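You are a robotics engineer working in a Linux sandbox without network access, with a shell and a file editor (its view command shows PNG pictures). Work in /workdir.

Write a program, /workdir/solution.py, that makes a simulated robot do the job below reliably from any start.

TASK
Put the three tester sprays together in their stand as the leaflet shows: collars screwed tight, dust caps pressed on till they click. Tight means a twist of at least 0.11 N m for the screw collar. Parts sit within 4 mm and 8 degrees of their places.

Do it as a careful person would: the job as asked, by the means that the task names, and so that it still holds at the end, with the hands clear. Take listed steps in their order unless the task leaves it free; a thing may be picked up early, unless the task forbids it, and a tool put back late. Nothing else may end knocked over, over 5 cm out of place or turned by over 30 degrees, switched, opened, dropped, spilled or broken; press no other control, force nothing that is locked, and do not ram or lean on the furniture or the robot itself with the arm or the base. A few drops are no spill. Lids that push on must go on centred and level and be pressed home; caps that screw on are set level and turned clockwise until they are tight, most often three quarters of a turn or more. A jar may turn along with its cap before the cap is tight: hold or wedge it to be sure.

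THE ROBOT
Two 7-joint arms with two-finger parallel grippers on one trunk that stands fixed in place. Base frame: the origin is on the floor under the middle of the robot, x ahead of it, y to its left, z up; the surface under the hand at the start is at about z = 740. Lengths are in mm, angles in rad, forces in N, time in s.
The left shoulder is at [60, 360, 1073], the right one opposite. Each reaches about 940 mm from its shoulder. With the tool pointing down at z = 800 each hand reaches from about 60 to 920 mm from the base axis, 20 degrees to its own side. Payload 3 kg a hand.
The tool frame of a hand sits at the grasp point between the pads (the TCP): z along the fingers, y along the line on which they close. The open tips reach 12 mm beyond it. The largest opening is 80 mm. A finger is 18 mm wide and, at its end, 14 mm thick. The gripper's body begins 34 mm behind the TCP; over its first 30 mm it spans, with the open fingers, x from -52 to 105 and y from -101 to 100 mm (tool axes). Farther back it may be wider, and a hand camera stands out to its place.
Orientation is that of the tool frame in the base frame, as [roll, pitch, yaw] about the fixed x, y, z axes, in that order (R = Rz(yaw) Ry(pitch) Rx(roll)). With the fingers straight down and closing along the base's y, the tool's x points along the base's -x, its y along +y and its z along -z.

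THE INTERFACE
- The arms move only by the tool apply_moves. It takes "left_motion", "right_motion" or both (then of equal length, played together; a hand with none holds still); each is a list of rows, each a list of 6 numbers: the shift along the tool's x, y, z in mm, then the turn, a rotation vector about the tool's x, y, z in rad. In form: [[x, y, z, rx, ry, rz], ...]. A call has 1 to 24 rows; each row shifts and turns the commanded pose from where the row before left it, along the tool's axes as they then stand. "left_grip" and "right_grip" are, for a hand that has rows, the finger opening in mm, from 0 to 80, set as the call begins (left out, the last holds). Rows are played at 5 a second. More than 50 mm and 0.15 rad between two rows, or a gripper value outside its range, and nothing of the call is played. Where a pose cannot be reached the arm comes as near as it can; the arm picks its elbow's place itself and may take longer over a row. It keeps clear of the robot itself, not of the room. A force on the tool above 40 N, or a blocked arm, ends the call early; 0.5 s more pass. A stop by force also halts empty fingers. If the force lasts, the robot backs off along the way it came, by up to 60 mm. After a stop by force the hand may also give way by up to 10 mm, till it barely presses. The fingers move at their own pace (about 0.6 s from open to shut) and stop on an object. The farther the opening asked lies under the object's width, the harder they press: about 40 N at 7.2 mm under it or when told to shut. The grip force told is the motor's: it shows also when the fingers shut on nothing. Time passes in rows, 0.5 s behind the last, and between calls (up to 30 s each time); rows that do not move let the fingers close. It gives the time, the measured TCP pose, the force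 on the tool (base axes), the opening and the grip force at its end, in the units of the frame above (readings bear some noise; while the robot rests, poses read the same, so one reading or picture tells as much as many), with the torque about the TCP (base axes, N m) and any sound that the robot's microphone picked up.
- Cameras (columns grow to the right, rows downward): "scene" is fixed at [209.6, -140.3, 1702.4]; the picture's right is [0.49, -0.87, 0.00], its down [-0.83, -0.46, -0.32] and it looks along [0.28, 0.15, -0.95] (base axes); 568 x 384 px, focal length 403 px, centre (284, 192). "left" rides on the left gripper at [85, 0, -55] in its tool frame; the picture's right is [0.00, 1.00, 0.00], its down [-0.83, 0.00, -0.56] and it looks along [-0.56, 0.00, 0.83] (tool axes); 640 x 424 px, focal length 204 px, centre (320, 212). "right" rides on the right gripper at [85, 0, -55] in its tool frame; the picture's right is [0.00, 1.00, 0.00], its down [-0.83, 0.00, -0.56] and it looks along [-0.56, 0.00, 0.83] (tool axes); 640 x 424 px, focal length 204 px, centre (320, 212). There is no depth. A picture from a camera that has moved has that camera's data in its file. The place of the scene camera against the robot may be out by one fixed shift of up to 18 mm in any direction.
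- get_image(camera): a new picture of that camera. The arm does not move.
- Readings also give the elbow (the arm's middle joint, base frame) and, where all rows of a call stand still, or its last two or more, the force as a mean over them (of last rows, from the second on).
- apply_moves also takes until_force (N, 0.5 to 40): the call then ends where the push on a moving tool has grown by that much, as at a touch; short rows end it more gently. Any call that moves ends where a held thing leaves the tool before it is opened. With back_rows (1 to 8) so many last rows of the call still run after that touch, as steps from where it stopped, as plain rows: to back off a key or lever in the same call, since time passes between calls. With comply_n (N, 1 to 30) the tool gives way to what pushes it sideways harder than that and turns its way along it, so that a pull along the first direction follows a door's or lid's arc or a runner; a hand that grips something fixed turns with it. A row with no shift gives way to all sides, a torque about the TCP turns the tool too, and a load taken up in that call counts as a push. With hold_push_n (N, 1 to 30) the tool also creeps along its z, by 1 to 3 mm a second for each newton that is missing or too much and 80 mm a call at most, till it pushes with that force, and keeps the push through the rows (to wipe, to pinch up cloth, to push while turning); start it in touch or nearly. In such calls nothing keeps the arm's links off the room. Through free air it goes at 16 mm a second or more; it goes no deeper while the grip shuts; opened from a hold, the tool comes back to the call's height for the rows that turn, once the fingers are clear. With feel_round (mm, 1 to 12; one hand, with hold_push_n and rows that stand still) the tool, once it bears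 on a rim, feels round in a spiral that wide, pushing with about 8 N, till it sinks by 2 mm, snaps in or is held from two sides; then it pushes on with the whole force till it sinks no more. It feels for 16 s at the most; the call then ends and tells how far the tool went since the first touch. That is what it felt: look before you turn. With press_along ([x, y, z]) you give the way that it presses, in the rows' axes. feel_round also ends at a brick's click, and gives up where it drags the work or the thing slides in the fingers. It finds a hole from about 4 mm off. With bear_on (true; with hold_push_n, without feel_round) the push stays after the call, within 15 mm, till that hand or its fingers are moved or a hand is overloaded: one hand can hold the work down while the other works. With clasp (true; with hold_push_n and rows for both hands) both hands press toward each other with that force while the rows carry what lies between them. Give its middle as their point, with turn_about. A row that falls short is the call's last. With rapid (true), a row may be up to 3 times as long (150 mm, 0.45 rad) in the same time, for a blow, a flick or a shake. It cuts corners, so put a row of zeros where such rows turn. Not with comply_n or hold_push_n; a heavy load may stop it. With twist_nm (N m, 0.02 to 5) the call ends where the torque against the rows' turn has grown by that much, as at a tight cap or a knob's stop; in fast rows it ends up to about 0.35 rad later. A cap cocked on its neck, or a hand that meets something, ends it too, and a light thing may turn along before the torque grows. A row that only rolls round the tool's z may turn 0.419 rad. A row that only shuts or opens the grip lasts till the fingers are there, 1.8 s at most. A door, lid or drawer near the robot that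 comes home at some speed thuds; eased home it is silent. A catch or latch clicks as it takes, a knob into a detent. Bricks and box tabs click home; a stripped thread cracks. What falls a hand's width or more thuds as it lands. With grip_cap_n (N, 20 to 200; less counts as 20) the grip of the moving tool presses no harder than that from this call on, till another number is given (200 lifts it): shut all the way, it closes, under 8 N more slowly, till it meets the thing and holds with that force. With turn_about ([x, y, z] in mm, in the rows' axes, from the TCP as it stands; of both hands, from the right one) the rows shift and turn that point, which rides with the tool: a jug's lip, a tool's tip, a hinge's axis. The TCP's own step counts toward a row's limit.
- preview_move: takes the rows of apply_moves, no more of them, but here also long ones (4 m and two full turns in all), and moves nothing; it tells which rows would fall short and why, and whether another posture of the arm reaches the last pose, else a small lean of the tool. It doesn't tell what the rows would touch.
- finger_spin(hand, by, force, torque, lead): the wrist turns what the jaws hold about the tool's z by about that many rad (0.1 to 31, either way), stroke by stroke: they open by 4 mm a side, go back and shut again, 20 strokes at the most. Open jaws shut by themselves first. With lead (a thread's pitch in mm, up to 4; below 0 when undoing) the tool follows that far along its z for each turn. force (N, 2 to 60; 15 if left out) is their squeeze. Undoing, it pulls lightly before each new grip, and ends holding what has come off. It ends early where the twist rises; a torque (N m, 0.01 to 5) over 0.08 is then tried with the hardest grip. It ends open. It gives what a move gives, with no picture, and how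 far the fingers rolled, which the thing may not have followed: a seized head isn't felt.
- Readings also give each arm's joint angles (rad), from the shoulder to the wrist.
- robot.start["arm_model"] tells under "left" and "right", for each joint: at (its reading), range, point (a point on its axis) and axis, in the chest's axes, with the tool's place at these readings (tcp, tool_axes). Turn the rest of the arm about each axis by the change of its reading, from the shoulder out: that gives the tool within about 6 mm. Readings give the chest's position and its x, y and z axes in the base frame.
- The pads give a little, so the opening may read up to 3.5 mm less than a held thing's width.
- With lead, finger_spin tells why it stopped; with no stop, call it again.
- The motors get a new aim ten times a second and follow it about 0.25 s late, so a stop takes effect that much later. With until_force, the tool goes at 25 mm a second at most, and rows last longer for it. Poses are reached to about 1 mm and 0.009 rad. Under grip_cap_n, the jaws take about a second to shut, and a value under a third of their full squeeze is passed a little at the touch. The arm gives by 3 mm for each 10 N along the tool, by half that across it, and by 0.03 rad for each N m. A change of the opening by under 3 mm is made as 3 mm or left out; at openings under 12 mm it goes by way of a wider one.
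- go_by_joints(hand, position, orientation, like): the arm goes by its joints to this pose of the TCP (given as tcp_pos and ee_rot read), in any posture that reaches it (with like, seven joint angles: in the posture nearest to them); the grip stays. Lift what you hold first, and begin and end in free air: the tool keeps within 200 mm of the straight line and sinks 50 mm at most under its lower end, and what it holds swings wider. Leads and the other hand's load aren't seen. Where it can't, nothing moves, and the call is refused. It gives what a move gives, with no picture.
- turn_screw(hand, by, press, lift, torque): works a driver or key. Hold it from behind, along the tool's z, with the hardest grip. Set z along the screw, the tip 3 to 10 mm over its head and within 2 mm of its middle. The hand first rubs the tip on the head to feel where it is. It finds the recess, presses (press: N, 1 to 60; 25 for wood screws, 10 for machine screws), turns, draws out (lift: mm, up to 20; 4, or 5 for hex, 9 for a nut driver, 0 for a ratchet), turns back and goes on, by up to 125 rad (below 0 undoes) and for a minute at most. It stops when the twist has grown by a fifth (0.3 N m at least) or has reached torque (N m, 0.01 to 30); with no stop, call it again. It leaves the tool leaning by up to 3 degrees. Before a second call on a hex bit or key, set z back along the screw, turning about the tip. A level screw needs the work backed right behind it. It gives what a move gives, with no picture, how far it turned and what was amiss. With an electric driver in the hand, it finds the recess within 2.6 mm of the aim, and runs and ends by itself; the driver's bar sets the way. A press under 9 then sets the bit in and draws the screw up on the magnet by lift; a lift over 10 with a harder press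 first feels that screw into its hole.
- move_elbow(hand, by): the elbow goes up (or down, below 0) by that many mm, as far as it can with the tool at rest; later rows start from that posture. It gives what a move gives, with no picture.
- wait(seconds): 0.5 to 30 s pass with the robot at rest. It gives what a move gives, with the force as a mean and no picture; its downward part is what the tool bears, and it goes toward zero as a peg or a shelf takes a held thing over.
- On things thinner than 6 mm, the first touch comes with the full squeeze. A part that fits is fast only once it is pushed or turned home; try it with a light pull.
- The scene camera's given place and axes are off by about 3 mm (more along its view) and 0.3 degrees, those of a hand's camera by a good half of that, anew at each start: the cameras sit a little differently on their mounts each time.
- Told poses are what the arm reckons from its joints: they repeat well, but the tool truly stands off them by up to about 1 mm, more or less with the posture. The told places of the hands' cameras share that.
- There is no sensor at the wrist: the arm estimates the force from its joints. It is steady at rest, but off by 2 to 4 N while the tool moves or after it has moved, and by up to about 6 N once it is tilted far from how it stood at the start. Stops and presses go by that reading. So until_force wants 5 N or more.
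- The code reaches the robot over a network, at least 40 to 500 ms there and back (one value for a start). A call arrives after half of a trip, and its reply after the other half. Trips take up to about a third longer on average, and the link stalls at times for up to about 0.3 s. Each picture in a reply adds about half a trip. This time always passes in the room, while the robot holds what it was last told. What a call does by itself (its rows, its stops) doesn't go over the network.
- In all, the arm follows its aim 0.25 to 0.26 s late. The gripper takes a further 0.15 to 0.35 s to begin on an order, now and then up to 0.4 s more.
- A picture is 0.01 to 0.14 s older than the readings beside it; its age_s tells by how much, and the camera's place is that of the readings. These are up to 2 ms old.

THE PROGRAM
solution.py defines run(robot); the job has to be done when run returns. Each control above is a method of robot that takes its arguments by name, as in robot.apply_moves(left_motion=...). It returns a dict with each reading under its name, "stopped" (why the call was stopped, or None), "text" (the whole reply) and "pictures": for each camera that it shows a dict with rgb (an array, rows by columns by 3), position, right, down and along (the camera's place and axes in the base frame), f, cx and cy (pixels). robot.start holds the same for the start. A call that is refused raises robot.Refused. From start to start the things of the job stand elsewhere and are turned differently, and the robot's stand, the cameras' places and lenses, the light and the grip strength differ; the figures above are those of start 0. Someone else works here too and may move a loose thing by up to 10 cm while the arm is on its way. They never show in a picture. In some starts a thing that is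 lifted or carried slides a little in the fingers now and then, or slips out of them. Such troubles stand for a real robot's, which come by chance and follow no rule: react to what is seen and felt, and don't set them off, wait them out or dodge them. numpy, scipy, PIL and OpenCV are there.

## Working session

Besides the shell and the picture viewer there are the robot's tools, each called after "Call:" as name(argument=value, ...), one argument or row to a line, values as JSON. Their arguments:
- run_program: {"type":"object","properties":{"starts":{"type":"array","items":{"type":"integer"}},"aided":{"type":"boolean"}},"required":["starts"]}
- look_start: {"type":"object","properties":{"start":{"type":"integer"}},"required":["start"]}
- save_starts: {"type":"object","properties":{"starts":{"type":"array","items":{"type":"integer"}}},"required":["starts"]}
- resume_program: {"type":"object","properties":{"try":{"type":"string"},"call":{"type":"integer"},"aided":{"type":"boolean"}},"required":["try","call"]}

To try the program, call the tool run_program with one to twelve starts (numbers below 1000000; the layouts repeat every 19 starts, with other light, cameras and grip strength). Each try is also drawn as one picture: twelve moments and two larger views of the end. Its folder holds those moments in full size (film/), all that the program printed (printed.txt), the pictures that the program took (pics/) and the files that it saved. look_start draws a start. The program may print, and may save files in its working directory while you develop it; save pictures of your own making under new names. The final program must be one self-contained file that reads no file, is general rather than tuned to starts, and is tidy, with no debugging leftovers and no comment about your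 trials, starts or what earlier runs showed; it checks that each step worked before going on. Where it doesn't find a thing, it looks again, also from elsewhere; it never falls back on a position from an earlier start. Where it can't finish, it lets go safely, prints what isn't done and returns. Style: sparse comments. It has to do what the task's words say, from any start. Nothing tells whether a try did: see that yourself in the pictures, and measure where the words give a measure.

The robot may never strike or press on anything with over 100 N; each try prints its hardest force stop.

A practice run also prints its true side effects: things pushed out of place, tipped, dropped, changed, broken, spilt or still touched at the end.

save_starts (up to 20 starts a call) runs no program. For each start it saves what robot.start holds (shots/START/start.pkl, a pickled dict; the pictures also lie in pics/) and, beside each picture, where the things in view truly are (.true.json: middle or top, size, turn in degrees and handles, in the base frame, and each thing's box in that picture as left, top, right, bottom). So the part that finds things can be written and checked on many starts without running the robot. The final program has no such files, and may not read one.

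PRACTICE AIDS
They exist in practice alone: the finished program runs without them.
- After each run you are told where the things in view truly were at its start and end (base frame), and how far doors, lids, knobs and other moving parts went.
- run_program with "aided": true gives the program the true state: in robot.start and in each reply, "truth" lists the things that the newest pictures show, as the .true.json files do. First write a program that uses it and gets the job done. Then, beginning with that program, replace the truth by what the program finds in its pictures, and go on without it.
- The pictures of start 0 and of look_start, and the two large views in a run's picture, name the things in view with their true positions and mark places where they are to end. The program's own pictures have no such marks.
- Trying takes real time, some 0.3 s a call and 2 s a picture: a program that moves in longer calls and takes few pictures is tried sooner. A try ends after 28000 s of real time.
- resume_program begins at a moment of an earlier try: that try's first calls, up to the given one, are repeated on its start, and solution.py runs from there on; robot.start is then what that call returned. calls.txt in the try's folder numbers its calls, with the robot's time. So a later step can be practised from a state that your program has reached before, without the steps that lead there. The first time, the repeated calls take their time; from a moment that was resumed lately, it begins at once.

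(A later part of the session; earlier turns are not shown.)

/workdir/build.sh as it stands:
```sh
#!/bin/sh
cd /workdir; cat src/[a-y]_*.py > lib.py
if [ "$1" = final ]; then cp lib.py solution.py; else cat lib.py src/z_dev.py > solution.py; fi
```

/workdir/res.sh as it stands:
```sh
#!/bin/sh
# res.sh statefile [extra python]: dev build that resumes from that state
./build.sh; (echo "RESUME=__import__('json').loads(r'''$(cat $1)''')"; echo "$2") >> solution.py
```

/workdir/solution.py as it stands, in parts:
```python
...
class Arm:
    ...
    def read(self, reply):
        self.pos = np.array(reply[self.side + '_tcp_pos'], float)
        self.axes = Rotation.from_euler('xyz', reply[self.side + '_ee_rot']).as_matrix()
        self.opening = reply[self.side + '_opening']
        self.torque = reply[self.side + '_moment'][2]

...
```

```bash
cd /workdir && cut -c1-190 runs/037_start54/log.txt
```

```text
#417 856s     r 18 {'grip': 80.0} [630.0 100.8 970.9] yaw -2.803 F [-0.1 0.6 -2.0] Mz -0.04 op 80.00 
#418 856s   locate stand 1 True n 392 sh 0.69 0.69 d [-2.2 0.4] -0.1 at [697.8 102.1 740.0] TRUE[1.2 -0.1 0.0] dyaw 0.2 tilt 0
#418 856s   locate sign 1 True n 118 sh 0.98 0.98 d [2.8 -0.4] 0.0 at [672.3 102.6 750.0] TRUE[-1.3 -0.6 4.0] dyaw 0.2 tilt 3
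#418 856s   locate cap 1 True n 80 sh 1.00 1.00 d [-1.2 -0.4] 0.0 at [709.0 101.5 874.0] TRUE[2.0 0.5 -1.0] dyaw 18.5 tilt 0
#418 856s   locate cap 1 True n 70 sh 1.00 1.00 d [-0.5 1.3] 0.0 at [713.1 25.5 874.0] TRUE[2.9 -0.5 -1.0] dyaw -22.7 tilt 0
#418 856s   locate cap 1 True n 78 sh 1.00 1.00 d [-1.0 -0.9] 0.0 at [705.6 178.8 874.0] TRUE[2.4 1.2 -1.0] dyaw -21.7 tilt 0
#418 856s PICK sign right cost 22 at [669. 103. 750.] yaw -87 pitch -72 to [670. 101. 750.] seat real 14
#419 859s     r 6 {'grip': 10.0} [673.5 12.7 910.0] yaw 3.016 F [-1.1 0.9 0.2] Mz -0.04 op 9.20 
#420 859s   locate sign 1 True n 116 sh 0.97 0.97 d [2.8 6.7] -0.6 at [672.3 109.7 750.0] TRUE[-1.3 -7.7 4.0] dyaw 0.9 tilt 3
#422 865s   locate sign 2 True n 226 sh 0.94 0.97 d [-0.6 -2.9] 0.6 at [671.7 106.8 750.0] TRUE[-0.7 -4.8 4.0] dyaw 0.3 tilt 3
#424 868s     r 4 {'until_force': 8} [675.2 16.2 788.3] yaw 1.622 F [-0.9 -1.0 6.3] Mz -0.33 op 9.00 
#425 869s     r 1 {'grip': 0.0} [675.7 16.1 788.2] yaw 1.621 F [0.6 -0.9 5.8] Mz -0.33 op 3.40 
#426 870s PLACE sign real 49
#428 873s   inhand sign n dfoot [0.0 0.0 0.0] dpitch 0.0 before TRUE[0.2 -5.2 3.1] dya after TRUE[0.2 -5.2 3.1] dyaw 0.4 tilt 3
#428 873s   locate stand 1 True n 449 sh 0.70 0.70 d [2.1 0.1] 0.2 at [699.9 102.2 740.0] TRUE[-0.9 -0.2 0.0] dyaw 0.0 tilt 0
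#430 875s   inhand sign n dfoot [0.0 0.0 0.0] dpitch 0.0 before TRUE[-0.7 -5.9 3.1] dy after TRUE[-0.7 -5.9 3.1] dyaw 0.3 tilt 3
#430 875s   locate stand 2 True n 988 sh 0.63 0.58 d [0.1 0.0] -0.1 at [700.0 102.2 740.0] TRUE[-1.0 -0.2 0.0] dyaw 0.1 tilt 0
#430 875s SINK  real 61
#432 879s     r 10 {'until_force': 6} [677.5 9.9 796.5] yaw 1.615 F [-1.1 -0.6 2.4] Mz -0.56 op 3.40 stopped in row 5 (right hand): TOUCH
#436 884s     r 9 {'until_force': 6} [675.9 10.4 796.3] yaw 1.616 F [-0.1 -0.8 3.6] Mz -0.37 op 3.40 stopped in row 4 (right hand): TOUCH
#439 888s     r 9 {'until_force': 6} [676.8 13.6 788.4] yaw 1.611 F [0.0 0.0 1.6] Mz -0.43 op 3.40 stopped in row 7 (right hand): TOUCH
#440 890s     r 4 {'until_force': 5} [676.8 13.4 788.4] yaw 1.611 F [-0.2 0.2 1.2] Mz -0.47 op 3.40 stopped in row 4 (right hand): TOUCH
#441 891s     r 4 {'until_force': 6} [677.1 13.4 788.4] yaw 1.604 F [-0.5 -0.5 1.6] Mz -0.57 op 3.40 stopped in row 2 (right hand): TOUCH
#442 892s     r 1 {'grip': 10.0} [677.8 12.8 788.5] yaw 1.634 F [0.4 -0.7 1.7] Mz -0.60 op 10.50 
#444 894s   locate sign 1 True n 119 sh 0.99 0.99 d [0.2 0.0] -0.4 at [672.1 104.3 750.0] TRUE[-0.1 -4.3 0.0] dyaw 0.3 tilt 0
#446 900s     r 19 {'grip': 80.0} [629.0 102.6 970.3] yaw -2.799 F [0.2 -0.4 -1.7] Mz -0.19 op 80.00 
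#447 900s   locate stand 1 True n 431 sh 0.75 0.75 d [-2.1 -0.1] 0.0 at [697.9 102.1 740.0] TRUE[1.1 -0.1 0.0] dyaw 0.1 tilt 0
#447 900s   locate sign 1 True n 120 sh 1.00 1.00 d [1.9 -4.0] 0.0 at [671.6 100.2 750.0] TRUE[0.4 -0.2 0.0] dyaw -0.2 tilt 0
#447 900s   locate cap 1 True n 81 sh 1.00 1.00 d [-1.4 -0.4] 0.0 at [708.8 101.6 874.0] TRUE[2.2 0.4 -1.0] dyaw 18.4 tilt 0
#447 900s   locate cap 1 True n 71 sh 1.00 1.00 d [-0.7 1.7] 0.0 at [713.2 25.8 874.0] TRUE[2.8 -0.8 -1.0] dyaw -21.9 tilt 0
#447 900s   locate cap 1 True n 78 sh 1.00 1.00 d [-1.1 -1.0] 0.0 at [705.5 178.7 874.0] TRUE[2.5 1.3 -1.0] dyaw -21.8 tilt 0
#447 900s WITHDRAW  real 125
#449 903s     r 1 {'grip': 80.0} [629.0 102.5 970.2] yaw -2.799 F [1.1 -0.1 -1.4] Mz -0.20 op 80.00 
#451 910s WITHDRAW  real 137
#451 910s END real 137
```

```bash
cd /workdir && ./res.sh runs/035_start54/state373s.json "
_sk=Job.sink
def sink(self,arm,seated,rise,until=None): return _sk(self,arm,seated.shifted(spin(seated.yaw)@[-4,0,0]),rise,until)
Job.sink=sink"
```

```text
(no output)
```

Call:
resume_program(
  try="035_start54",
  call=373,
  aided=true,
)

```text
start 54: the program ran to its end; ended at 855 s after 39 calls; force stops 0; side effects: none; picture: runs/038_start54/film.png
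truly, at the start (base frame, mm): tester stand middle [699.0, 102.0, 758.0], turned -87.0 degrees; purple spray bottle middle [536.0, -99.0, 799.0], turned 85.0 degrees; mist pump middle [646.0, 318.0, 823.0], turned -86.0 degrees; green spray bottle middle [725.0, -115.0, 799.0], turned -76.0 degrees; mist pump middle [694.0, 322.0, 823.0], turned -86.0 degrees; orange spray bottle middle [648.0, -106.0, 799.0], turned 169.0 degrees; mist pump middle [742.0, 325.0, 823.0], turned -86.0 degrees; tester sign middle [577.0, 129.0, 767.0], turned -64.0 degrees; screw collar middle [565.0, 284.0, 752.0], turned 48.0 degrees; dust cap middle [793.0, -106.0, 756.0], turned -26.0 degrees; screw collar middle [820.0, 42.0, 752.0], turned 30.0 degrees; dust cap middle [483.0, -122.0, 756.0], turned -22.0 degrees; screw collar middle [802.0, 187.0, 752.0], turned -113.0 degrees; dust cap middle [499.0, 133.0, 756.0], turned -162.0 degrees; laundry bar carton middle [559.0, 415.0, 749.0], turned -90.0 degrees; pump holder middle [694.0, 322.0, 801.0], turned -86.0 degrees
truly, at the end (base frame, mm): tester stand middle [700.0, 102.0, 758.0], turned -87.0 degrees; purple spray bottle middle [708.0, 180.0, 809.0], turned 94.0 degrees; mist pump middle [708.0, 180.0, 829.0], turned -86.0 degrees; green spray bottle middle [712.0, 102.0, 809.0], turned -86.0 degrees; mist pump middle [712.0, 102.0, 829.0], turned -86.0 degrees; orange spray bottle middle [718.0, 25.0, 809.0], turned -84.0 degrees; mist pump middle [719.0, 26.0, 829.0], turned -85.0 degrees; tester sign middle [673.0, 100.0, 767.0], turned -87.0 degrees; screw collar middle [718.0, 25.0, 869.0], turned -58.0 degrees; dust cap middle [718.0, 25.0, 889.0], turned -11.0 degrees; screw collar middle [712.0, 102.0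, 869.0], turned -20.0 degrees; dust cap middle [708.0, 180.0, 889.0], turned -4.0 degrees; screw collar middle [708.0, 180.0, 869.0], turned -155.0 degrees; dust cap middle [712.0, 102.0, 889.0], turned -173.0 degrees; green mailer right front ear middle [526.0, 592.0, 741.0], turned to -0.0 degrees (shut 90.0, open 0.0); green mailer front wall middle [525.0, 695.0, 741.0], turned to 0.0 degrees (shut 90.0, open 0.0)
truly, parts that move: green mailer right front ear turns from 90 (shut) to 0 (open) degrees: -0 at the start, -0 to -0 on the way, -0 at the end; green mailer front wall turns from 90 (shut) to 0 (open) degrees: 0 at the start, 0 to 0 on the way, 0 at the end
All parts are in place.
```

```bash
cd /workdir; grep -v "locate cap" runs/038_start54/log.txt | cut -c1-170 | awk '/SINK/{f=1} f'
```

```text
#385 814s SINK  real 1590
#388 819s     r 10 {'until_force': 6} [676.4 14.6 792.0] yaw 1.609 F [-0.9 -1.5 -0.9] Mz -0.44 op 3.10 stopped in row 6 (right hand): TOUCH
#392 823s     r 8 {'until_force': 6} [678.1 15.6 794.3] yaw 1.611 F [-0.5 -0.6 1.4] Mz -0.54 op 3.10 stopped in row 3 (right hand): TOUCH
#396 828s     r 9 {'until_force': 6} [674.8 15.5 793.4] yaw 1.614 F [-0.2 -0.5 0.9] Mz -0.49 op 3.10 stopped in row 5 (right hand): TOUCH
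#400 834s     r 9 {'until_force': 6} [676.8 12.8 787.5] yaw 1.600 F [0.1 -0.8 2.4] Mz -0.44 op 3.10 stopped in row 6 (right hand): TOUCH
#401 835s     r 4 {'until_force': 5} [676.9 10.2 788.2] yaw 1.621 F [-2.3 0.3 1.4] Mz -0.53 op 3.10 
#402 837s     r 4 {'until_force': 6} [677.0 10.1 786.6] yaw 1.623 F [-1.8 -0.4 3.1] Mz -0.48 op 3.10 stopped in row 4 (right hand): TOUCH
#403 838s     r 1 {'grip': 10.0} [676.3 10.0 786.7] yaw 1.620 F [-5.9 -2.6 4.0] Mz -0.46 op 9.40 
#405 840s   locate sign 1 True n 114 sh 0.97 0.97 d [1.5 0.1] -0.1 at [673.3 99.7 750.0] TRUE[-0.3 0.3 0.0] dyaw -0.2 tilt 0
#407 846s     r 18 {'grip': 80.0} [629.2 101.0 970.1] yaw -2.805 F [-0.7 1.1 -1.1] Mz -0.13 op 80.00 
#408 846s   locate stand 1 True n 457 sh 0.81 0.81 d [-1.4 0.3] 0.5 at [698.4 102.0 740.0] TRUE[1.6 -0.0 0.0] dyaw -0.4 tilt 0
#408 846s   locate sign 1 True n 120 sh 1.00 1.00 d [1.8 0.3] 0.0 at [672.2 100.0 750.0] TRUE[0.8 -0.0 0.0] dyaw -0.8 tilt 0
#408 846s WITHDRAW  real 1667
#410 848s     r 1 {'grip': 80.0} [629.3 100.9 970.0] yaw -2.805 F [-0.6 1.1 -1.0] Mz -0.14 op 80.00 
#412 855s WITHDRAW  real 1676
#412 855s END real 1676
```

```bash
cd /workdir && ./build.sh && python3 -c "import ast;ast.parse(open('solution.py').read())" && cp -r src bak/src038
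```

```text
(no output)
```

Call:
run_program(
  starts=[60,61,62,63,64,65,66,67,68,69,70,71],
  aided=true,
)

```text
start 60: the program ran to its end; ended at 778 s after 355 calls; force stops 0; side effects: none; picture: runs/039_start60/film.png
truly, at the start (base frame, mm): tester stand middle [702.0, 2.0, 758.0], turned -93.0 degrees; purple spray bottle middle [655.0, -160.0, 799.0], turned 27.0 degrees; mist pump middle [695.0, 193.0, 823.0], turned -75.0 degrees; green spray bottle middle [765.0, -160.0, 799.0], turned 164.0 degrees; mist pump middle [742.0, 205.0, 823.0], turned -75.0 degrees; orange spray bottle middle [803.0, 30.0, 799.0], turned -99.0 degrees; mist pump middle [788.0, 218.0, 823.0], turned -75.0 degrees; tester sign middle [571.0, -36.0, 767.0], turned -112.0 degrees; screw collar middle [506.0, 224.0, 752.0], turned 91.0 degrees; dust cap middle [496.0, -175.0, 756.0], turned -49.0 degrees; screw collar middle [473.0, -84.0, 752.0], turned 171.0 degrees; dust cap middle [554.0, 209.0, 756.0], turned 14.0 degrees; screw collar middle [574.0, 121.0, 752.0], turned -92.0 degrees; dust cap middle [589.0, -217.0, 756.0], turned 80.0 degrees; sign holder middle [571.0, -36.0, 749.0], turned -22.0 degrees; laundry bar carton middle [559.0, 315.0, 749.0], turned -90.0 degrees
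truly, at the end (base frame, mm): tester stand middle [704.0, 2.0, 758.0], turned -93.0 degrees; purple spray bottle middle [720.0, 80.0, 809.0], turned 89.0 degrees; green spray bottle middle [716.0, 1.0, 809.0], turned -92.0 degrees; orange spray bottle middle [712.0, -76.0, 809.0], turned -91.0 degrees; mist pump middle [711.0, -76.0, 829.0], turned -94.0 degrees; tester sign middle [676.0, 3.0, 767.0], turned -93.0 degrees; screw collar middle [716.0, 1.0, 869.0], turned 58.0 degrees; dust cap middle [716.0, 1.0, 889.0], turned -22.0 degrees; screw collar middle [712.0, -76.0, 869.0], turned 152.0 degrees; dust cap middle [720.0, 80.0, 889.0], turned 12.0 degrees; screw collar middle [720.0, 80.0, 869.0], turned -128.0 degrees; dust cap middle [712.0, -76.0, 889.0], turned 92.0 degrees; green mailer front wall middle [525.0, 595.0, 741.0], turned to 0.0 degrees (shut 90.0, open 0.0); green mailer right front ear middle [526.0, 492.0, 741.0], turned to -0.0 degrees (shut 90.0, open 0.0); green mailer left front ear middle [526.0, 698.0, 741.0], turned to -0.0 degrees (shut 90.0, open 0.0); green mailer middle [609.0, 595.0, 741.0], turned -90.0 degrees
truly, parts that move: green mailer front wall turns from 90 (shut) to 0 (open) degrees: 0 at the start, 0 to 0 on the way, 0 at the end; green mailer right front ear turns from 90 (shut) to 0 (open) degrees: -0 at the start, -0 to -0 on the way, -0 at the end; green mailer left front ear turns from 90 (shut) to 0 (open) degrees: -0 at the start, -0 to -0 on the way, -0 at the end; green mailer right inner wall turns from 90 (shut) to 0 (open) degrees: 0 at the start, 0 to 0 on the way, 0 at the end
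Trouble: the collar is not where it was.
All parts are in place.

start 61: the program ran to its end; ended at 1098 s after 517 calls; force stops 0; side effects: none; picture: runs/039_start61/film.png
truly, at the start (base frame, mm): tester stand middle [682.0, -91.0, 758.0], turned -105.0 degrees; purple spray bottle middle [441.0, -273.0, 799.0], turned -49.0 degrees; mist pump middle [629.0, 189.0, 823.0], turned -93.0 degrees; green spray bottle middle [750.0, -293.0, 799.0], turned -131.0 degrees; mist pump middle [677.0, 187.0, 823.0], turned -93.0 degrees; orange spray bottle middle [512.0, -240.0, 799.0], turned 71.0 degrees; mist pump middle [725.0, 185.0, 823.0], turned -93.0 degrees; tester sign middle [536.0, -34.0, 767.0], turned -113.0 degrees; screw collar middle [463.0, 155.0, 752.0], turned -146.0 degrees; dust cap middle [582.0, -256.0, 756.0], turned -147.0 degrees; screw collar middle [589.0, 102.0, 752.0], turned 63.0 degrees; dust cap middle [638.0, -257.0, 756.0], turned -23.0 degrees; screw collar middle [423.0, 22.0, 752.0], turned 155.0 degrees; dust cap middle [447.0, -124.0, 756.0], turned -42.0 degrees; pump holder middle [677.0, 187.0, 801.0], turned -93.0 degrees; cistern blocks carton middle [649.0, 265.0, 749.0], turned -90.0 degrees
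truly, at the end (base frame, mm): tester stand middle [682.0, -91.0, 758.0], turned -105.0 degrees; purple spray bottle middle [714.0, -19.0, 809.0], turned 76.0 degrees; mist pump middle [714.0, -19.0, 829.0], turned -104.0 degrees; green spray bottle middle [694.0, -95.0, 809.0], turned -103.0 degrees; mist pump middle [694.0, -95.0, 829.0], turned -103.0 degrees; orange spray bottle middle [674.0, -170.0, 809.0], turned 76.0 degrees; mist pump middle [674.0, -170.0, 829.0], turned -102.0 degrees; tester sign middle [655.0, -84.0, 767.0], turned -105.0 degrees; screw collar middle [714.0, -19.0, 869.0], turned 175.0 degrees; dust cap middle [694.0, -95.0, 890.0], turned -132.0 degrees; screw collar middle [694.0, -95.0, 869.0], turned 25.0 degrees; dust cap middle [674.0, -170.0, 890.0], turned -37.0 degrees; screw collar middle [674.0, -170.0, 869.0], turned 130.0 degrees; dust cap middle [714.0, -19.0, 890.0], turned -47.0 degrees; green mailer front wall middle [475.0, 545.0, 741.0], turned to 0.0 degrees (shut 90.0, open 0.0); green mailer right front ear middle [476.0, 442.0, 741.0], turned to -0.0 degrees (shut 90.0, open 0.0)
truly, parts that move: green mailer front wall turns from 90 (shut) to 0 (open) degrees: 0 at the start, 0 to 0 on the way, 0 at the end; green mailer left front ear turns from 90 (shut) to 0 (open) degrees: -0 at the start, -0 to -0 on the way, -0 at the end; green mailer right front ear turns from 90 (shut) to 0 (open) degrees: -0 at the start, -0 to -0 on the way, -0 at the end; green mailer right outer wall turns from 90 (shut) to 0 (open) degrees: -0 at the start, -0 to -0 on the way, -0 at the end
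Trouble: the right arm was stopped: stopped in row 2 (right hand): the held thing left the tool; the commanded pose is now the measured one.
Trouble: the purple has left the hand.
Trouble: the purple has left the hand.
Trouble: the purple did not reach its place.
All parts are in place.

start 62: the program ran to its end; ended at 839 s after 383 calls; force stops 0; side effects: none; picture: runs/039_start62/film.png
truly, at the start (base frame, mm): tester stand middle [554.0, -8.0, 758.0], turned -84.0 degrees; purple spray bottle middle [554.0, -224.0, 799.0], turned 30.0 degrees; mist pump middle [555.0, 213.0, 823.0], turned -83.0 degrees; green spray bottle middle [685.0, -35.0, 799.0], turned 93.0 degrees; mist pump middle [602.0, 219.0, 823.0], turned -83.0 degrees; orange spray bottle middle [673.0, 60.0, 799.0], turned 90.0 degrees; mist pump middle [650.0, 224.0, 823.0], turned -83.0 degrees; tester sign middle [442.0, 38.0, 767.0], turned -78.0 degrees; screw collar middle [419.0, 163.0, 752.0], turned -63.0 degrees; dust cap middle [642.0, 127.0, 756.0], turned 2.0 degrees; screw collar middle [357.0, 186.0, 752.0], turned 167.0 degrees; dust cap middle [646.0, -162.0, 756.0], turned 106.0 degrees; screw collar middle [421.0, -164.0, 752.0], turned 141.0 degrees; dust cap middle [345.0, -27.0, 756.0], turned 8.0 degrees; pump holder middle [602.0, 219.0, 801.0], turned -83.0 degrees; cistern blocks carton middle [549.0, 315.0, 749.0], turned -90.0 degrees
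truly, at the end (base frame, mm): tester stand middle [555.0, -8.0, 758.0], turned -84.0 degrees; purple spray bottle middle [559.0, 70.0, 809.0], turned 98.0 degrees; green spray bottle middle [567.0, -7.0, 809.0], turned 97.0 degrees; orange spray bottle middle [576.0, -84.0, 809.0], turned 97.0 degrees; tester sign middle [528.0, -12.0, 767.0], turned -84.0 degrees; screw collar middle [576.0, -84.0, 869.0], turned -56.0 degrees; dust cap middle [576.0, -84.0, 889.0], turned -10.0 degrees; screw collar middle [559.0, 70.0, 869.0], turned 137.0 degrees; dust cap middle [567.0, -7.0, 890.0], turned 86.0 degrees; screw collar middle [567.0, -7.0, 869.0], turned 147.0 degrees; dust cap middle [559.0, 70.0, 889.0], turned 19.0 degrees; green mailer front wall middle [375.0, 595.0, 741.0], turned to 0.0 degrees (shut 90.0, open 0.0); green mailer right front ear middle [376.0, 492.0, 741.0], turned to -0.0 degrees (shut 90.0, open 0.0); green mailer middle [459.0, 595.0, 741.0], turned -90.0 degrees; green mailer right outer wall middle [459.0, 482.0, 741.0], turned to -0.0 degrees (shut 90.0, open 0.0); green mailer right wall top middle [459.0, 448.0, 741.0], turned to 0.0 degrees (shut 90.0, open 0.0)
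truly, parts that move: green mailer front wall turns from 90 (shut) to 0 (open) degrees: 0 at the start, 0 to 0 on the way, 0 at the end; green mailer right front ear turns from 90 (shut) to 0 (open) degrees: -0 at the start, -0 to -0 on the way, -0 at the end; green mailer right outer wall turns from 90 (shut) to 0 (open) degrees: -0 at the start, -0 to -0 on the way, -0 at the end; green mailer right wall top turns from 90 (shut) to 0 (open) degrees: 0 at the start, 0 to 0 on the way, 0 at the end
All parts are in place.

start 63: the program ran to its end; ended at 683 s after 361 calls; force stops 0; side effects: none; picture: runs/039_start63/film.png
truly, at the start (base frame, mm): tester stand middle [602.0, 124.0, 758.0], turned -88.0 degrees; purple spray bottle middle [408.0, 38.0, 799.0], turned 51.0 degrees; mist pump middle [510.0, 316.0, 823.0], turned -93.0 degrees; green spray bottle middle [642.0, -64.0, 799.0], turned -157.0 degrees; mist pump middle [558.0, 313.0, 823.0], turned -93.0 degrees; orange spray bottle middle [472.0, -36.0, 799.0], turned 150.0 degrees; mist pump middle [606.0, 310.0, 823.0], turned -93.0 degrees; tester sign middle [481.0, 106.0, 767.0], turned -89.0 degrees; screw collar middle [783.0, 314.0, 752.0], turned 20.0 degrees; dust cap middle [425.0, 293.0, 756.0], turned 150.0 degrees; screw collar middle [420.0, -103.0, 752.0], turned 35.0 degrees; dust cap middle [409.0, 211.0, 756.0], turned 131.0 degrees; screw collar middle [511.0, -120.0, 752.0], turned 38.0 degrees; dust cap middle [731.0, 154.0, 756.0], turned 162.0 degrees; pump holder middle [558.0, 313.0, 801.0], turned -93.0 degrees; sign holder middle [481.0, 106.0, 749.0], turned 1.0 degrees
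truly, at the end (base frame, mm): tester stand middle [603.0, 124.0, 758.0], turned -88.0 degrees; purple spray bottle middle [612.0, 203.0, 809.0], turned 93.0 degrees; green spray bottle middle [615.0, 124.0, 809.0], turned -85.0 degrees; orange spray bottle middle [619.0, 46.0, 809.0], turned 93.0 degrees; tester sign middle [576.0, 123.0, 767.0], turned -88.0 degrees; screw collar middle [619.0, 46.0, 869.0], turned -6.0 degrees; dust cap middle [619.0, 46.0, 889.0], turned 79.0 degrees; screw collar middle [615.0, 124.0, 869.0], turned 39.0 degrees; dust cap middle [615.0, 124.0, 889.0], turned 125.0 degrees; screw collar middle [612.0, 203.0, 869.0], turned 40.0 degrees; dust cap middle [612.0, 203.0, 889.0], turned 154.0 degrees; green mailer right front ear middle [426.0, 592.0, 741.0], turned to -0.0 degrees (shut 90.0, open 0.0); green mailer front wall middle [425.0, 695.0, 741.0], turned to 0.0 degrees (shut 90.0, open 0.0); green mailer right outer wall middle [510.0, 581.0, 741.0], turned to -0.0 degrees (shut 90.0, open 0.0); green mailer right wall top middle [510.0, 547.0, 741.0], turned to 0.0 degrees (shut 90.0, open 0.0); green mailer right inner wall middle [510.0, 514.0, 741.0], turned to 0.0 degrees (shut 90.0, open 0.0)
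truly, parts that move: green mailer right front ear turns from 90 (shut) to 0 (open) degrees: -0 at the start, -0 to -0 on the way, -0 at the end; green mailer front wall turns from 90 (shut) to 0 (open) degrees: 0 at the start, 0 to 0 on the way, 0 at the end; green mailer right outer wall turns from 90 (shut) to 0 (open) degrees: -0 at the start, -0 to -0 on the way, -0 at the end; green mailer right wall top turns from 90 (shut) to 0 (open) degrees: 0 at the start, 0 to 0 on the way, 0 at the end; green mailer right inner wall turns from 90 (shut) to 0 (open) degrees: 0 at the start, 0 to 0 on the way, 0 at the end
All parts are in place.

start 64: the program ran to its end; ended at 832 s after 429 calls; force stops 0; side effects: none; picture: runs/039_start64/film.png
truly, at the start (base frame, mm): tester stand middle [669.0, 115.0, 758.0], turned -88.0 degrees; purple spray bottle middle [553.0, -92.0, 799.0], turned -74.0 degrees; mist pump middle [624.0, 290.0, 823.0], turned -88.0 degrees; green spray bottle middle [855.0, -108.0, 799.0], turned 44.0 degrees; mist pump middle [672.0, 292.0, 823.0], turned -88.0 degrees; orange spray bottle middle [697.0, -68.0, 799.0], turned 40.0 degrees; mist pump middle [720.0, 293.0, 823.0], turned -88.0 degrees; tester sign middle [555.0, 111.0, 767.0], turned -96.0 degrees; screw collar middle [560.0, 284.0, 752.0], turned 87.0 degrees; dust cap middle [508.0, 292.0, 756.0], turned 179.0 degrees; screw collar middle [448.0, 73.0, 752.0], turned 3.0 degrees; dust cap middle [470.0, -18.0, 756.0], turned 6.0 degrees; screw collar middle [787.0, 153.0, 752.0], turned 176.0 degrees; dust cap middle [454.0, -121.0, 756.0], turned -127.0 degrees; laundry bar carton middle [509.0, 415.0, 749.0], turned -90.0 degrees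; sign holder middle [555.0, 111.0, 749.0], turned -6.0 degrees
truly, at the end (base frame, mm): tester stand middle [669.0, 115.0, 758.0], turned -88.0 degrees; purple spray bottle middle [678.0, 193.0, 809.0], turned 94.0 degrees; green spray bottle middle [681.0, 115.0, 809.0], turned 93.0 degrees; orange spray bottle middle [684.0, 37.0, 809.0], turned 94.0 degrees; tester sign middle [641.0, 113.0, 767.0], turned -88.0 degrees; screw collar middle [681.0, 115.0, 869.0], turned -3.0 degrees; dust cap middle [678.0, 193.0, 889.0], turned 172.0 degrees; screw collar middle [684.0, 37.0, 869.0], turned -2.0 degrees; dust cap middle [681.0, 115.0, 889.0], turned 12.0 degrees; screw collar middle [678.0, 193.0, 869.0], turned 152.0 degrees; dust cap middle [684.0, 37.0, 889.0], turned -105.0 degrees; green mailer right front ear middle [476.0, 592.0, 741.0], turned to -0.0 degrees (shut 90.0, open 0.0); green mailer front wall middle [475.0, 695.0, 741.0], turned to 0.0 degrees (shut 90.0, open 0.0); green mailer right outer wall middle [560.0, 581.0, 741.0], turned to -0.0 degrees (shut 90.0, open 0.0); green mailer right wall top middle [560.0, 547.0, 741.0], turned to 0.0 degrees (shut 90.0, open 0.0); laundry bar carton middle [509.0, 415.0, 749.0], turned -90.0 degrees
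truly, parts that move: green mailer right front ear turns from 90 (shut) to 0 (open) degrees: -0 at the start, -0 to -0 on the way, -0 at the end; green mailer front wall turns from 90 (shut) to 0 (open) degrees: 0 at the start, 0 to 0 on the way, 0 at the end; green mailer right outer wall turns from 90 (shut) to 0 (open) degrees: -0 at the start, -0 to -0 on the way, -0 at the end; green mailer right wall top turns from 90 (shut) to 0 (open) degrees: 0 at the start, 0 to 0 on the way, 0 at the end
Trouble: the cap is not where it was.
All parts are in place.

start 65: the program ran to its end; ended at 898 s after 490 calls; force stops 0; side effects: none; picture: runs/039_start65/film.png
truly, at the start (base frame, mm): tester stand middle [662.0, -88.0, 758.0], turned -90.0 degrees; purple spray bottle middle [648.0, -250.0, 799.0], turned -13.0 degrees; mist pump middle [655.0, 99.0, 823.0], turned -87.0 degrees; green spray bottle middle [727.0, -263.0, 799.0], turned -140.0 degrees; mist pump middle [703.0, 102.0, 823.0], turned -87.0 degrees; orange spray bottle middle [494.0, -272.0, 799.0], turned -108.0 degrees; mist pump middle [751.0, 104.0, 823.0], turned -87.0 degrees; tester sign middle [548.0, -70.0, 767.0], turned -114.0 degrees; screw collar middle [478.0, 117.0, 752.0], turned -161.0 degrees; dust cap middle [466.0, -129.0, 756.0], turned 131.0 degrees; screw collar middle [563.0, -217.0, 752.0], turned 22.0 degrees; dust cap middle [804.0, -292.0, 756.0], turned 11.0 degrees; screw collar middle [562.0, 142.0, 752.0], turned 30.0 degrees; dust cap middle [436.0, -196.0, 756.0], turned -90.0 degrees; laundry bar carton middle [509.0, 215.0, 749.0], turned -90.0 degrees; cistern blocks carton middle [649.0, 215.0, 749.0], turned -90.0 degrees
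truly, at the end (base frame, mm): tester stand middle [663.0, -88.0, 758.0], turned -90.0 degrees; purple spray bottle middle [675.0, -10.0, 809.0], turned 91.0 degrees; mist pump middle [675.0, -10.0, 829.0], turned -87.0 degrees; green spray bottle middle [675.0, -88.0, 809.0], turned -86.0 degrees; mist pump middle [676.0, -88.0, 829.0], turned -86.0 degrees; orange spray bottle middle [676.0, -165.0, 809.0], turned -88.0 degrees; mist pump middle [677.0, -165.0, 829.0], turned -89.0 degrees; tester sign middle [635.0, -88.0, 767.0], turned -89.0 degrees; screw collar middle [675.0, -10.0, 869.0], turned 175.0 degrees; dust cap middle [675.0, -10.0, 889.0], turned 132.0 degrees; screw collar middle [676.0, -165.0, 869.0], turned 38.0 degrees; dust cap middle [676.0, -165.0, 889.0], turned -53.0 degrees; screw collar middle [675.0, -88.0, 869.0], turned -1.0 degrees; dust cap middle [675.0, -88.0, 889.0], turned -88.0 degrees; green mailer left front ear middle [476.0, 598.0, 741.0], turned to -0.0 degrees (shut 90.0, open 0.0); green mailer front wall middle [475.0, 495.0, 741.0], turned to 0.0 degrees (shut 90.0, open 0.0)
truly, parts that move: green mailer left front ear turns from 90 (shut) to 0 (open) degrees: -0 at the start, -0 to -0 on the way, -0 at the end; green mailer front wall turns from 90 (shut) to 0 (open) degrees: 0 at the start, 0 to 0 on the way, 0 at the end; green mailer right inner wall turns from 90 (shut) to 0 (open) degrees: 0 at the start, 0 to 0 on the way, 0 at the end
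Trouble: the collar is not where it was.
All parts are in place.

start 66: the program ran to its end; ended at 846 s after 454 calls; force stops 0; side effects: none; picture: runs/039_start66/film.png
truly, at the start (base frame, mm): tester stand middle [699.0, 8.0, 758.0], turned -92.0 degrees; purple spray bottle middle [569.0, 98.0, 799.0], turned 26.0 degrees; mist pump middle [727.0, 174.0, 823.0], turned -89.0 degrees; green spray bottle middle [823.0, -1.0, 799.0], turned 116.0 degrees; mist pump middle [775.0, 175.0, 823.0], turned -89.0 degrees; orange spray bottle middle [791.0, -175.0, 799.0], turned 133.0 degrees; mist pump middle [823.0, 176.0, 823.0], turned -89.0 degrees; tester sign middle [576.0, -45.0, 767.0], turned -108.0 degrees; screw collar middle [808.0, 99.0, 752.0], turned 132.0 degrees; dust cap middle [547.0, 228.0, 756.0], turned 20.0 degrees; screw collar middle [647.0, 236.0, 752.0], turned 109.0 degrees; dust cap middle [555.0, -217.0, 756.0], turned 146.0 degrees; screw collar middle [800.0, 252.0, 752.0], turned 98.0 degrees; dust cap middle [481.0, -72.0, 756.0], turned -48.0 degrees; sign holder middle [576.0, -45.0, 749.0], turned -18.0 degrees; laundry bar carton middle [559.0, 315.0, 749.0], turned -90.0 degrees
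truly, at the end (base frame, mm): tester stand middle [700.0, 8.0, 758.0], turned -91.0 degrees; purple spray bottle middle [714.0, 86.0, 809.0], turned 91.0 degrees; green spray bottle middle [712.0, 8.0, 809.0], turned 89.0 degrees; mist pump middle [713.0, 9.0, 829.0], turned -91.0 degrees; orange spray bottle middle [711.0, -69.0, 809.0], turned -89.0 degrees; mist pump middle [711.0, -69.0, 829.0], turned -92.0 degrees; tester sign middle [673.0, 9.0, 767.0], turned -91.0 degrees; screw collar middle [712.0, 8.0, 869.0], turned 127.0 degrees; dust cap middle [714.0, 86.0, 889.0], turned 14.0 degrees; screw collar middle [714.0, 86.0, 869.0], turned 62.0 degrees; dust cap middle [711.0, -69.0, 889.0], turned 150.0 degrees; screw collar middle [711.0, -69.0, 869.0], turned 87.0 degrees; dust cap middle [712.0, 8.0, 889.0], turned -43.0 degrees; green mailer front wall middle [525.0, 595.0, 741.0], turned to 0.0 degrees (shut 90.0, open 0.0); green mailer right front ear middle [526.0, 492.0, 741.0], turned to -0.0 degrees (shut 90.0, open 0.0); green mailer left front ear middle [526.0, 698.0, 741.0], turned to -0.0 degrees (shut 90.0, open 0.0)
truly, parts that move: green mailer front wall turns from 90 (shut) to 0 (open) degrees: 0 at the start, 0 to 0 on the way, 0 at the end; green mailer right front ear turns from 90 (shut) to 0 (open) degrees: -0 at the start, -0 to -0 on the way, -0 at the end; green mailer left front ear turns from 90 (shut) to 0 (open) degrees: -0 at the start, -0 to -0 on the way, -0 at the end
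Trouble: the cap is not where it was.
All parts are in place.

start 67: the program ran to its end; ended at 755 s after 421 calls; force stops 0; side effects: none; picture: runs/039_start67/film.png
truly, at the start (base frame, mm): tester stand middle [604.0, -31.0, 758.0], turned -91.0 degrees; purple spray bottle middle [729.0, -30.0, 799.0], turned 178.0 degrees; mist pump middle [599.0, 187.0, 823.0], turned -89.0 degrees; green spray bottle middle [710.0, -153.0, 799.0], turned 97.0 degrees; mist pump middle [647.0, 188.0, 823.0], turned -89.0 degrees; orange spray bottle middle [421.0, 77.0, 799.0], turned -146.0 degrees; mist pump middle [695.0, 189.0, 823.0], turned -89.0 degrees; tester sign middle [507.0, 18.0, 767.0], turned -92.0 degrees; screw collar middle [452.0, 147.0, 752.0], turned -76.0 degrees; dust cap middle [763.0, -209.0, 756.0], turned -165.0 degrees; screw collar middle [494.0, 222.0, 752.0], turned 61.0 degrees; dust cap middle [435.0, -43.0, 756.0], turned -134.0 degrees; screw collar middle [434.0, -122.0, 752.0], turned 170.0 degrees; dust cap middle [503.0, -205.0, 756.0], turned -105.0 degrees; pump holder middle [647.0, 188.0, 801.0], turned -89.0 degrees; cistern blocks carton middle [599.0, 315.0, 749.0], turned -90.0 degrees
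truly, at the end (base frame, mm): tester stand middle [605.0, -31.0, 758.0], turned -91.0 degrees; purple spray bottle middle [618.0, 48.0, 809.0], turned -90.0 degrees; green spray bottle middle [618.0, -31.0, 809.0], turned 90.0 degrees; orange spray bottle middle [617.0, -108.0, 809.0], turned -88.0 degrees; tester sign middle [578.0, -31.0, 767.0], turned -91.0 degrees; screw collar middle [618.0, 48.0, 869.0], turned -91.0 degrees; dust cap middle [618.0, -31.0, 889.0], turned -125.0 degrees; screw collar middle [618.0, -31.0, 869.0], turned 22.0 degrees; dust cap middle [617.0, -108.0, 889.0], turned -134.0 degrees; screw collar middle [617.0, -108.0, 869.0], turned -174.0 degrees; dust cap middle [618.0, 48.0, 889.0], turned -86.0 degrees; green mailer front wall middle [425.0, 595.0, 741.0], turned to 0.0 degrees (shut 90.0, open 0.0); green mailer right front ear middle [426.0, 492.0, 741.0], turned to -0.0 degrees (shut 90.0, open 0.0); green mailer left front ear middle [426.0, 698.0, 741.0], turned to -0.0 degrees (shut 90.0, open 0.0); green mailer middle [510.0, 595.0, 741.0], turned -90.0 degrees; green mailer right outer wall middle [510.0, 481.0, 741.0], turned to -0.0 degrees (shut 90.0, open 0.0)
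truly, parts that move: green mailer front wall turns from 90 (shut) to 0 (open) degrees: 0 at the start, 0 to 0 on the way, 0 at the end; green mailer right front ear turns from 90 (shut) to 0 (open) degrees: -0 at the start, -0 to -0 on the way, -0 at the end; green mailer left front ear turns from 90 (shut) to 0 (open) degrees: -0 at the start, -0 to -0 on the way, -0 at the end; green mailer right outer wall turns from 90 (shut) to 0 (open) degrees: -0 at the start, -0 to -0 on the way, -0 at the end
Trouble: the hand touched something behind the sign.
All parts are in place.

start 68: the program ran to its end; ended at 705 s after 358 calls; force stops 0; side effects: none; picture: runs/039_start68/film.png
truly, at the start (base frame, mm): tester stand middle [789.0, 71.0, 758.0], turned 81.0 degrees; purple spray bottle middle [739.0, -143.0, 799.0], turned 133.0 degrees; mist pump middle [739.0, 265.0, 823.0], turned -77.0 degrees; green spray bottle middle [865.0, -131.0, 799.0], turned -27.0 degrees; mist pump middle [785.0, 276.0, 823.0], turned -77.0 degrees; orange spray bottle middle [618.0, -130.0, 799.0], turned 93.0 degrees; mist pump middle [832.0, 286.0, 823.0], turned -77.0 degrees; tester sign middle [678.0, 68.0, 767.0], turned -78.0 degrees; screw collar middle [640.0, 305.0, 752.0], turned 72.0 degrees; dust cap middle [537.0, 287.0, 756.0], turned 32.0 degrees; screw collar middle [571.0, -38.0, 752.0], turned 4.0 degrees; dust cap middle [543.0, 58.0, 756.0], turned 153.0 degrees; screw collar middle [591.0, 153.0, 752.0], turned -1.0 degrees; dust cap middle [601.0, 84.0, 756.0], turned 173.0 degrees; laundry bar carton middle [609.0, 365.0, 749.0], turned -90.0 degrees; pump holder middle [785.0, 276.0, 801.0], turned -77.0 degrees
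truly, at the end (base frame, mm): tester stand middle [789.0, 71.0, 758.0], turned 81.0 degrees; purple spray bottle middle [765.0, -4.0, 809.0], turned -100.0 degrees; green spray bottle middle [777.0, 74.0, 809.0], turned -98.0 degrees; orange spray bottle middle [789.0, 150.0, 809.0], turned -96.0 degrees; tester sign middle [816.0, 67.0, 767.0], turned -99.0 degrees; screw collar middle [789.0, 150.0, 869.0], turned 73.0 degrees; dust cap middle [765.0, -4.0, 889.0], turned 10.0 degrees; screw collar middle [765.0, -4.0, 869.0], turned -17.0 degrees; dust cap middle [777.0, 74.0, 889.0], turned 160.0 degrees; screw collar middle [777.0, 74.0, 869.0], turned -27.0 degrees; dust cap middle [789.0, 150.0, 889.0], turned 175.0 degrees; sign holder middle [666.0, 66.0, 749.0], turned 1.0 degrees; pump holder middle [785.0, 276.0, 801.0], turned -77.0 degrees; tester spray leaflet middle [1051.0, 116.0, 873.0], turned -97.0 degrees; green mailer right front ear middle [576.0, 542.0, 741.0], turned to -0.0 degrees (shut 90.0, open 0.0); green mailer front wall middle [575.0, 645.0, 741.0], turned to 0.0 degrees (shut 90.0, open 0.0)
truly, parts that move: green mailer right front ear turns from 90 (shut) to 0 (open) degrees: -0 at the start, -0 to -0 on the way, -0 at the end; green mailer front wall turns from 90 (shut) to 0 (open) degrees: 0 at the start, 0 to 0 on the way, 0 at the end; green mailer right inner wall turns from 90 (shut) to 0 (open) degrees: 0 at the start, 0 to 0 on the way, 0 at the end
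Trouble: the stand seems to have moved.
Trouble: the right arm fell short.
All parts are in place.

start 69: the program ran to its end; ended at 926 s after 481 calls; force stops 0; side effects: none; picture: runs/039_start69/film.png
truly, at the start (base frame, mm): tester stand middle [610.0, -129.0, 758.0], turned -98.0 degrees; purple spray bottle middle [742.0, -312.0, 799.0], turned 46.0 degrees; mist pump middle [576.0, 129.0, 823.0], turned -110.0 degrees; green spray bottle middle [708.0, -43.0, 799.0], turned 88.0 degrees; mist pump middle [621.0, 112.0, 823.0], turned -110.0 degrees; orange spray bottle middle [644.0, -313.0, 799.0], turned -111.0 degrees; mist pump middle [666.0, 96.0, 823.0], turned -110.0 degrees; tester sign middle [489.0, -31.0, 767.0], turned -98.0 degrees; screw collar middle [503.0, -262.0, 752.0], turned -117.0 degrees; dust cap middle [458.0, 96.0, 756.0], turned 158.0 degrees; screw collar middle [390.0, -290.0, 752.0], turned 146.0 degrees; dust cap middle [388.0, 6.0, 756.0], turned 141.0 degrees; screw collar middle [496.0, -157.0, 752.0], turned 66.0 degrees; dust cap middle [423.0, -95.0, 756.0], turned -17.0 degrees; pump holder middle [621.0, 112.0, 801.0], turned -110.0 degrees; laundry bar carton middle [459.0, 215.0, 749.0], turned -90.0 degrees
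truly, at the end (base frame, mm): tester stand middle [610.0, -129.0, 758.0], turned -98.0 degrees; purple spray bottle middle [634.0, -53.0, 809.0], turned 83.0 degrees; mist pump middle [634.0, -52.0, 829.0], turned -101.0 degrees; green spray bottle middle [623.0, -130.0, 809.0], turned 82.0 degrees; mist pump middle [623.0, -130.0, 829.0], turned -93.0 degrees; orange spray bottle middle [612.0, -207.0, 809.0], turned -96.0 degrees; mist pump middle [612.0, -208.0, 829.0], turned -99.0 degrees; tester sign middle [583.0, -125.0, 767.0], turned -98.0 degrees; screw collar middle [634.0, -53.0, 869.0], turned -139.0 degrees; dust cap middle [612.0, -207.0, 889.0], turned 156.0 degrees; screw collar middle [623.0, -130.0, 869.0], turned 123.0 degrees; dust cap middle [623.0, -130.0, 889.0], turned 132.0 degrees; screw collar middle [612.0, -207.0, 869.0], turned 102.0 degrees; dust cap middle [634.0, -53.0, 889.0], turned -21.0 degrees; green mailer front wall middle [425.0, 495.0, 741.0], turned to 0.0 degrees (shut 90.0, open 0.0); green mailer left outer wall middle [509.0, 609.0, 741.0], turned to -0.0 degrees (shut 90.0, open 0.0)
truly, parts that move: green mailer left front ear turns from 90 (shut) to 0 (open) degrees: -0 at the start, -0 to -0 on the way, -0 at the end; green mailer front wall turns from 90 (shut) to 0 (open) degrees: 0 at the start, 0 to 0 on the way, 0 at the end; green mailer right outer wall turns from 90 (shut) to 0 (open) degrees: -0 at the start, -0 to -0 on the way, -0 at the end; green mailer left outer wall turns from 90 (shut) to 0 (open) degrees: -0 at the start, -0 to -0 on the way, -0 at the end
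All parts are in place.

start 70: the program ran to its end; ended at 658 s after 343 calls; force stops 0; side effects: none; picture: runs/039_start70/film.png
truly, at the start (base frame, mm): tester stand middle [620.0, -102.0, 758.0], turned -96.0 degrees; purple spray bottle middle [456.0, -79.0, 799.0], turned -83.0 degrees; mist pump middle [568.0, 136.0, 823.0], turned -90.0 degrees; green spray bottle middle [400.0, -232.0, 799.0], turned -89.0 degrees; mist pump middle [616.0, 137.0, 823.0], turned -90.0 degrees; orange spray bottle middle [699.0, -281.0, 799.0], turned 75.0 degrees; mist pump middle [664.0, 137.0, 823.0], turned -90.0 degrees; tester sign middle [519.0, -91.0, 767.0], turned -93.0 degrees; screw collar middle [559.0, 57.0, 752.0], turned 161.0 degrees; dust cap middle [465.0, -266.0, 756.0], turned -32.0 degrees; screw collar middle [382.0, -134.0, 752.0], turned 132.0 degrees; dust cap middle [448.0, 149.0, 756.0], turned 86.0 degrees; screw collar middle [481.0, 89.0, 752.0], turned 120.0 degrees; dust cap middle [599.0, -319.0, 756.0], turned -124.0 degrees; pump holder middle [616.0, 137.0, 801.0], turned -90.0 degrees; laundry bar carton middle [459.0, 215.0, 749.0], turned -90.0 degrees
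truly, at the end (base frame, mm): tester stand middle [621.0, -102.0, 758.0], turned -96.0 degrees; purple spray bottle middle [641.0, -26.0, 809.0], turned -94.0 degrees; mist pump middle [641.0, -25.0, 829.0], turned -96.0 degrees; green spray bottle middle [633.0, -103.0, 809.0], turned -95.0 degrees; mist pump middle [633.0, -102.0, 829.0], turned -96.0 degrees; orange spray bottle middle [626.0, -180.0, 809.0], turned 85.0 degrees; mist pump middle [626.0, -181.0, 829.0], turned -95.0 degrees; tester sign middle [593.0, -100.0, 767.0], turned -96.0 degrees; screw collar middle [626.0, -180.0, 869.0], turned 85.0 degrees; dust cap middle [641.0, -26.0, 889.0], turned -22.0 degrees; screw collar middle [641.0, -26.0, 869.0], turned 121.0 degrees; dust cap middle [626.0, -180.0, 889.0], turned 71.0 degrees; screw collar middle [633.0, -103.0, 869.0], turned 63.0 degrees; dust cap middle [633.0, -103.0, 890.0], turned -120.0 degrees; green mailer left front ear middle [426.0, 598.0, 741.0], turned to -0.0 degrees (shut 90.0, open 0.0); green mailer front wall middle [425.0, 495.0, 741.0], turned to 0.0 degrees (shut 90.0, open 0.0)
truly, parts that move: green mailer left front ear turns from 90 (shut) to 0 (open) degrees: -0 at the start, -0 to -0 on the way, -0 at the end; green mailer front wall turns from 90 (shut) to 0 (open) degrees: 0 at the start, 0 to 0 on the way, 0 at the end
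All parts are in place.

start 71: the program ran to its end; ended at 951 s after 470 calls; force stops 0; side effects: none; picture: runs/039_start71/film.png
truly, at the start (base frame, mm): tester stand middle [655.0, -66.0, 758.0], turned -91.0 degrees; purple spray bottle middle [537.0, -273.0, 799.0], turned 116.0 degrees; mist pump middle [628.0, 105.0, 823.0], turned -85.0 degrees; green spray bottle middle [795.0, -299.0, 799.0], turned -144.0 degrees; mist pump middle [676.0, 109.0, 823.0], turned -85.0 degrees; orange spray bottle middle [487.0, -177.0, 799.0], turned 130.0 degrees; mist pump middle [724.0, 113.0, 823.0], turned -85.0 degrees; tester sign middle [527.0, -26.0, 767.0], turned -98.0 degrees; screw collar middle [771.0, 15.0, 752.0], turned 43.0 degrees; dust cap middle [626.0, -272.0, 756.0], turned 106.0 degrees; screw collar middle [553.0, 104.0, 752.0], turned -24.0 degrees; dust cap middle [564.0, -177.0, 756.0], turned 123.0 degrees; screw collar middle [630.0, 207.0, 752.0], turned -85.0 degrees; dust cap middle [432.0, -245.0, 756.0], turned -141.0 degrees; pump holder middle [676.0, 109.0, 801.0], turned -85.0 degrees; laundry bar carton middle [509.0, 265.0, 749.0], turned -90.0 degrees
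truly, at the end (base frame, mm): tester stand middle [656.0, -66.0, 758.0], turned -90.0 degrees; purple spray bottle middle [669.0, 12.0, 809.0], turned 91.0 degrees; mist pump middle [670.0, 12.0, 829.0], turned -90.0 degrees; green spray bottle middle [669.0, -65.0, 809.0], turned -88.0 degrees; mist pump middle [668.0, -65.0, 829.0], turned -88.0 degrees; orange spray bottle middle [669.0, -144.0, 809.0], turned 89.0 degrees; mist pump middle [669.0, -144.0, 829.0], turned -92.0 degrees; tester sign middle [629.0, -66.0, 767.0], turned -90.0 degrees; screw collar middle [669.0, -65.0, 869.0], turned 22.0 degrees; dust cap middle [669.0, -65.0, 889.0], turned 120.0 degrees; screw collar middle [669.0, 12.0, 869.0], turned -63.0 degrees; dust cap middle [669.0, -144.0, 889.0], turned 126.0 degrees; screw collar middle [669.0, -144.0, 869.0], turned -51.0 degrees; dust cap middle [669.0, 12.0, 889.0], turned -126.0 degrees; green mailer front wall middle [475.0, 545.0, 741.0], turned to 0.0 degrees (shut 90.0, open 0.0); green mailer right front ear middle [476.0, 442.0, 741.0], turned to -0.0 degrees (shut 90.0, open 0.0)
truly, parts that move: green mailer front wall turns from 90 (shut) to 0 (open) degrees: 0 at the start, 0 to 0 on the way, 0 at the end; green mailer left front ear turns from 90 (shut) to 0 (open) degrees: -0 at the start, -0 to -0 on the way, -0 at the end; green mailer right front ear turns from 90 (shut) to 0 (open) degrees: -0 at the start, -0 to -0 on the way, -0 at the end; green mailer left outer wall turns from 90 (shut) to 0 (open) degrees: -0 at the start, -0 to -0 on the way, -0 at the end; green mailer right outer wall turns from 90 (shut) to 0 (open) degrees: -0 at the start, -0 to -0 on the way, -0 at the end
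Trouble: the collar is not where it was.
Trouble: the left arm was stopped: stopped in row 1 (left hand): the held thing left the tool; the commanded pose is now the measured one.
All parts are in place.
```

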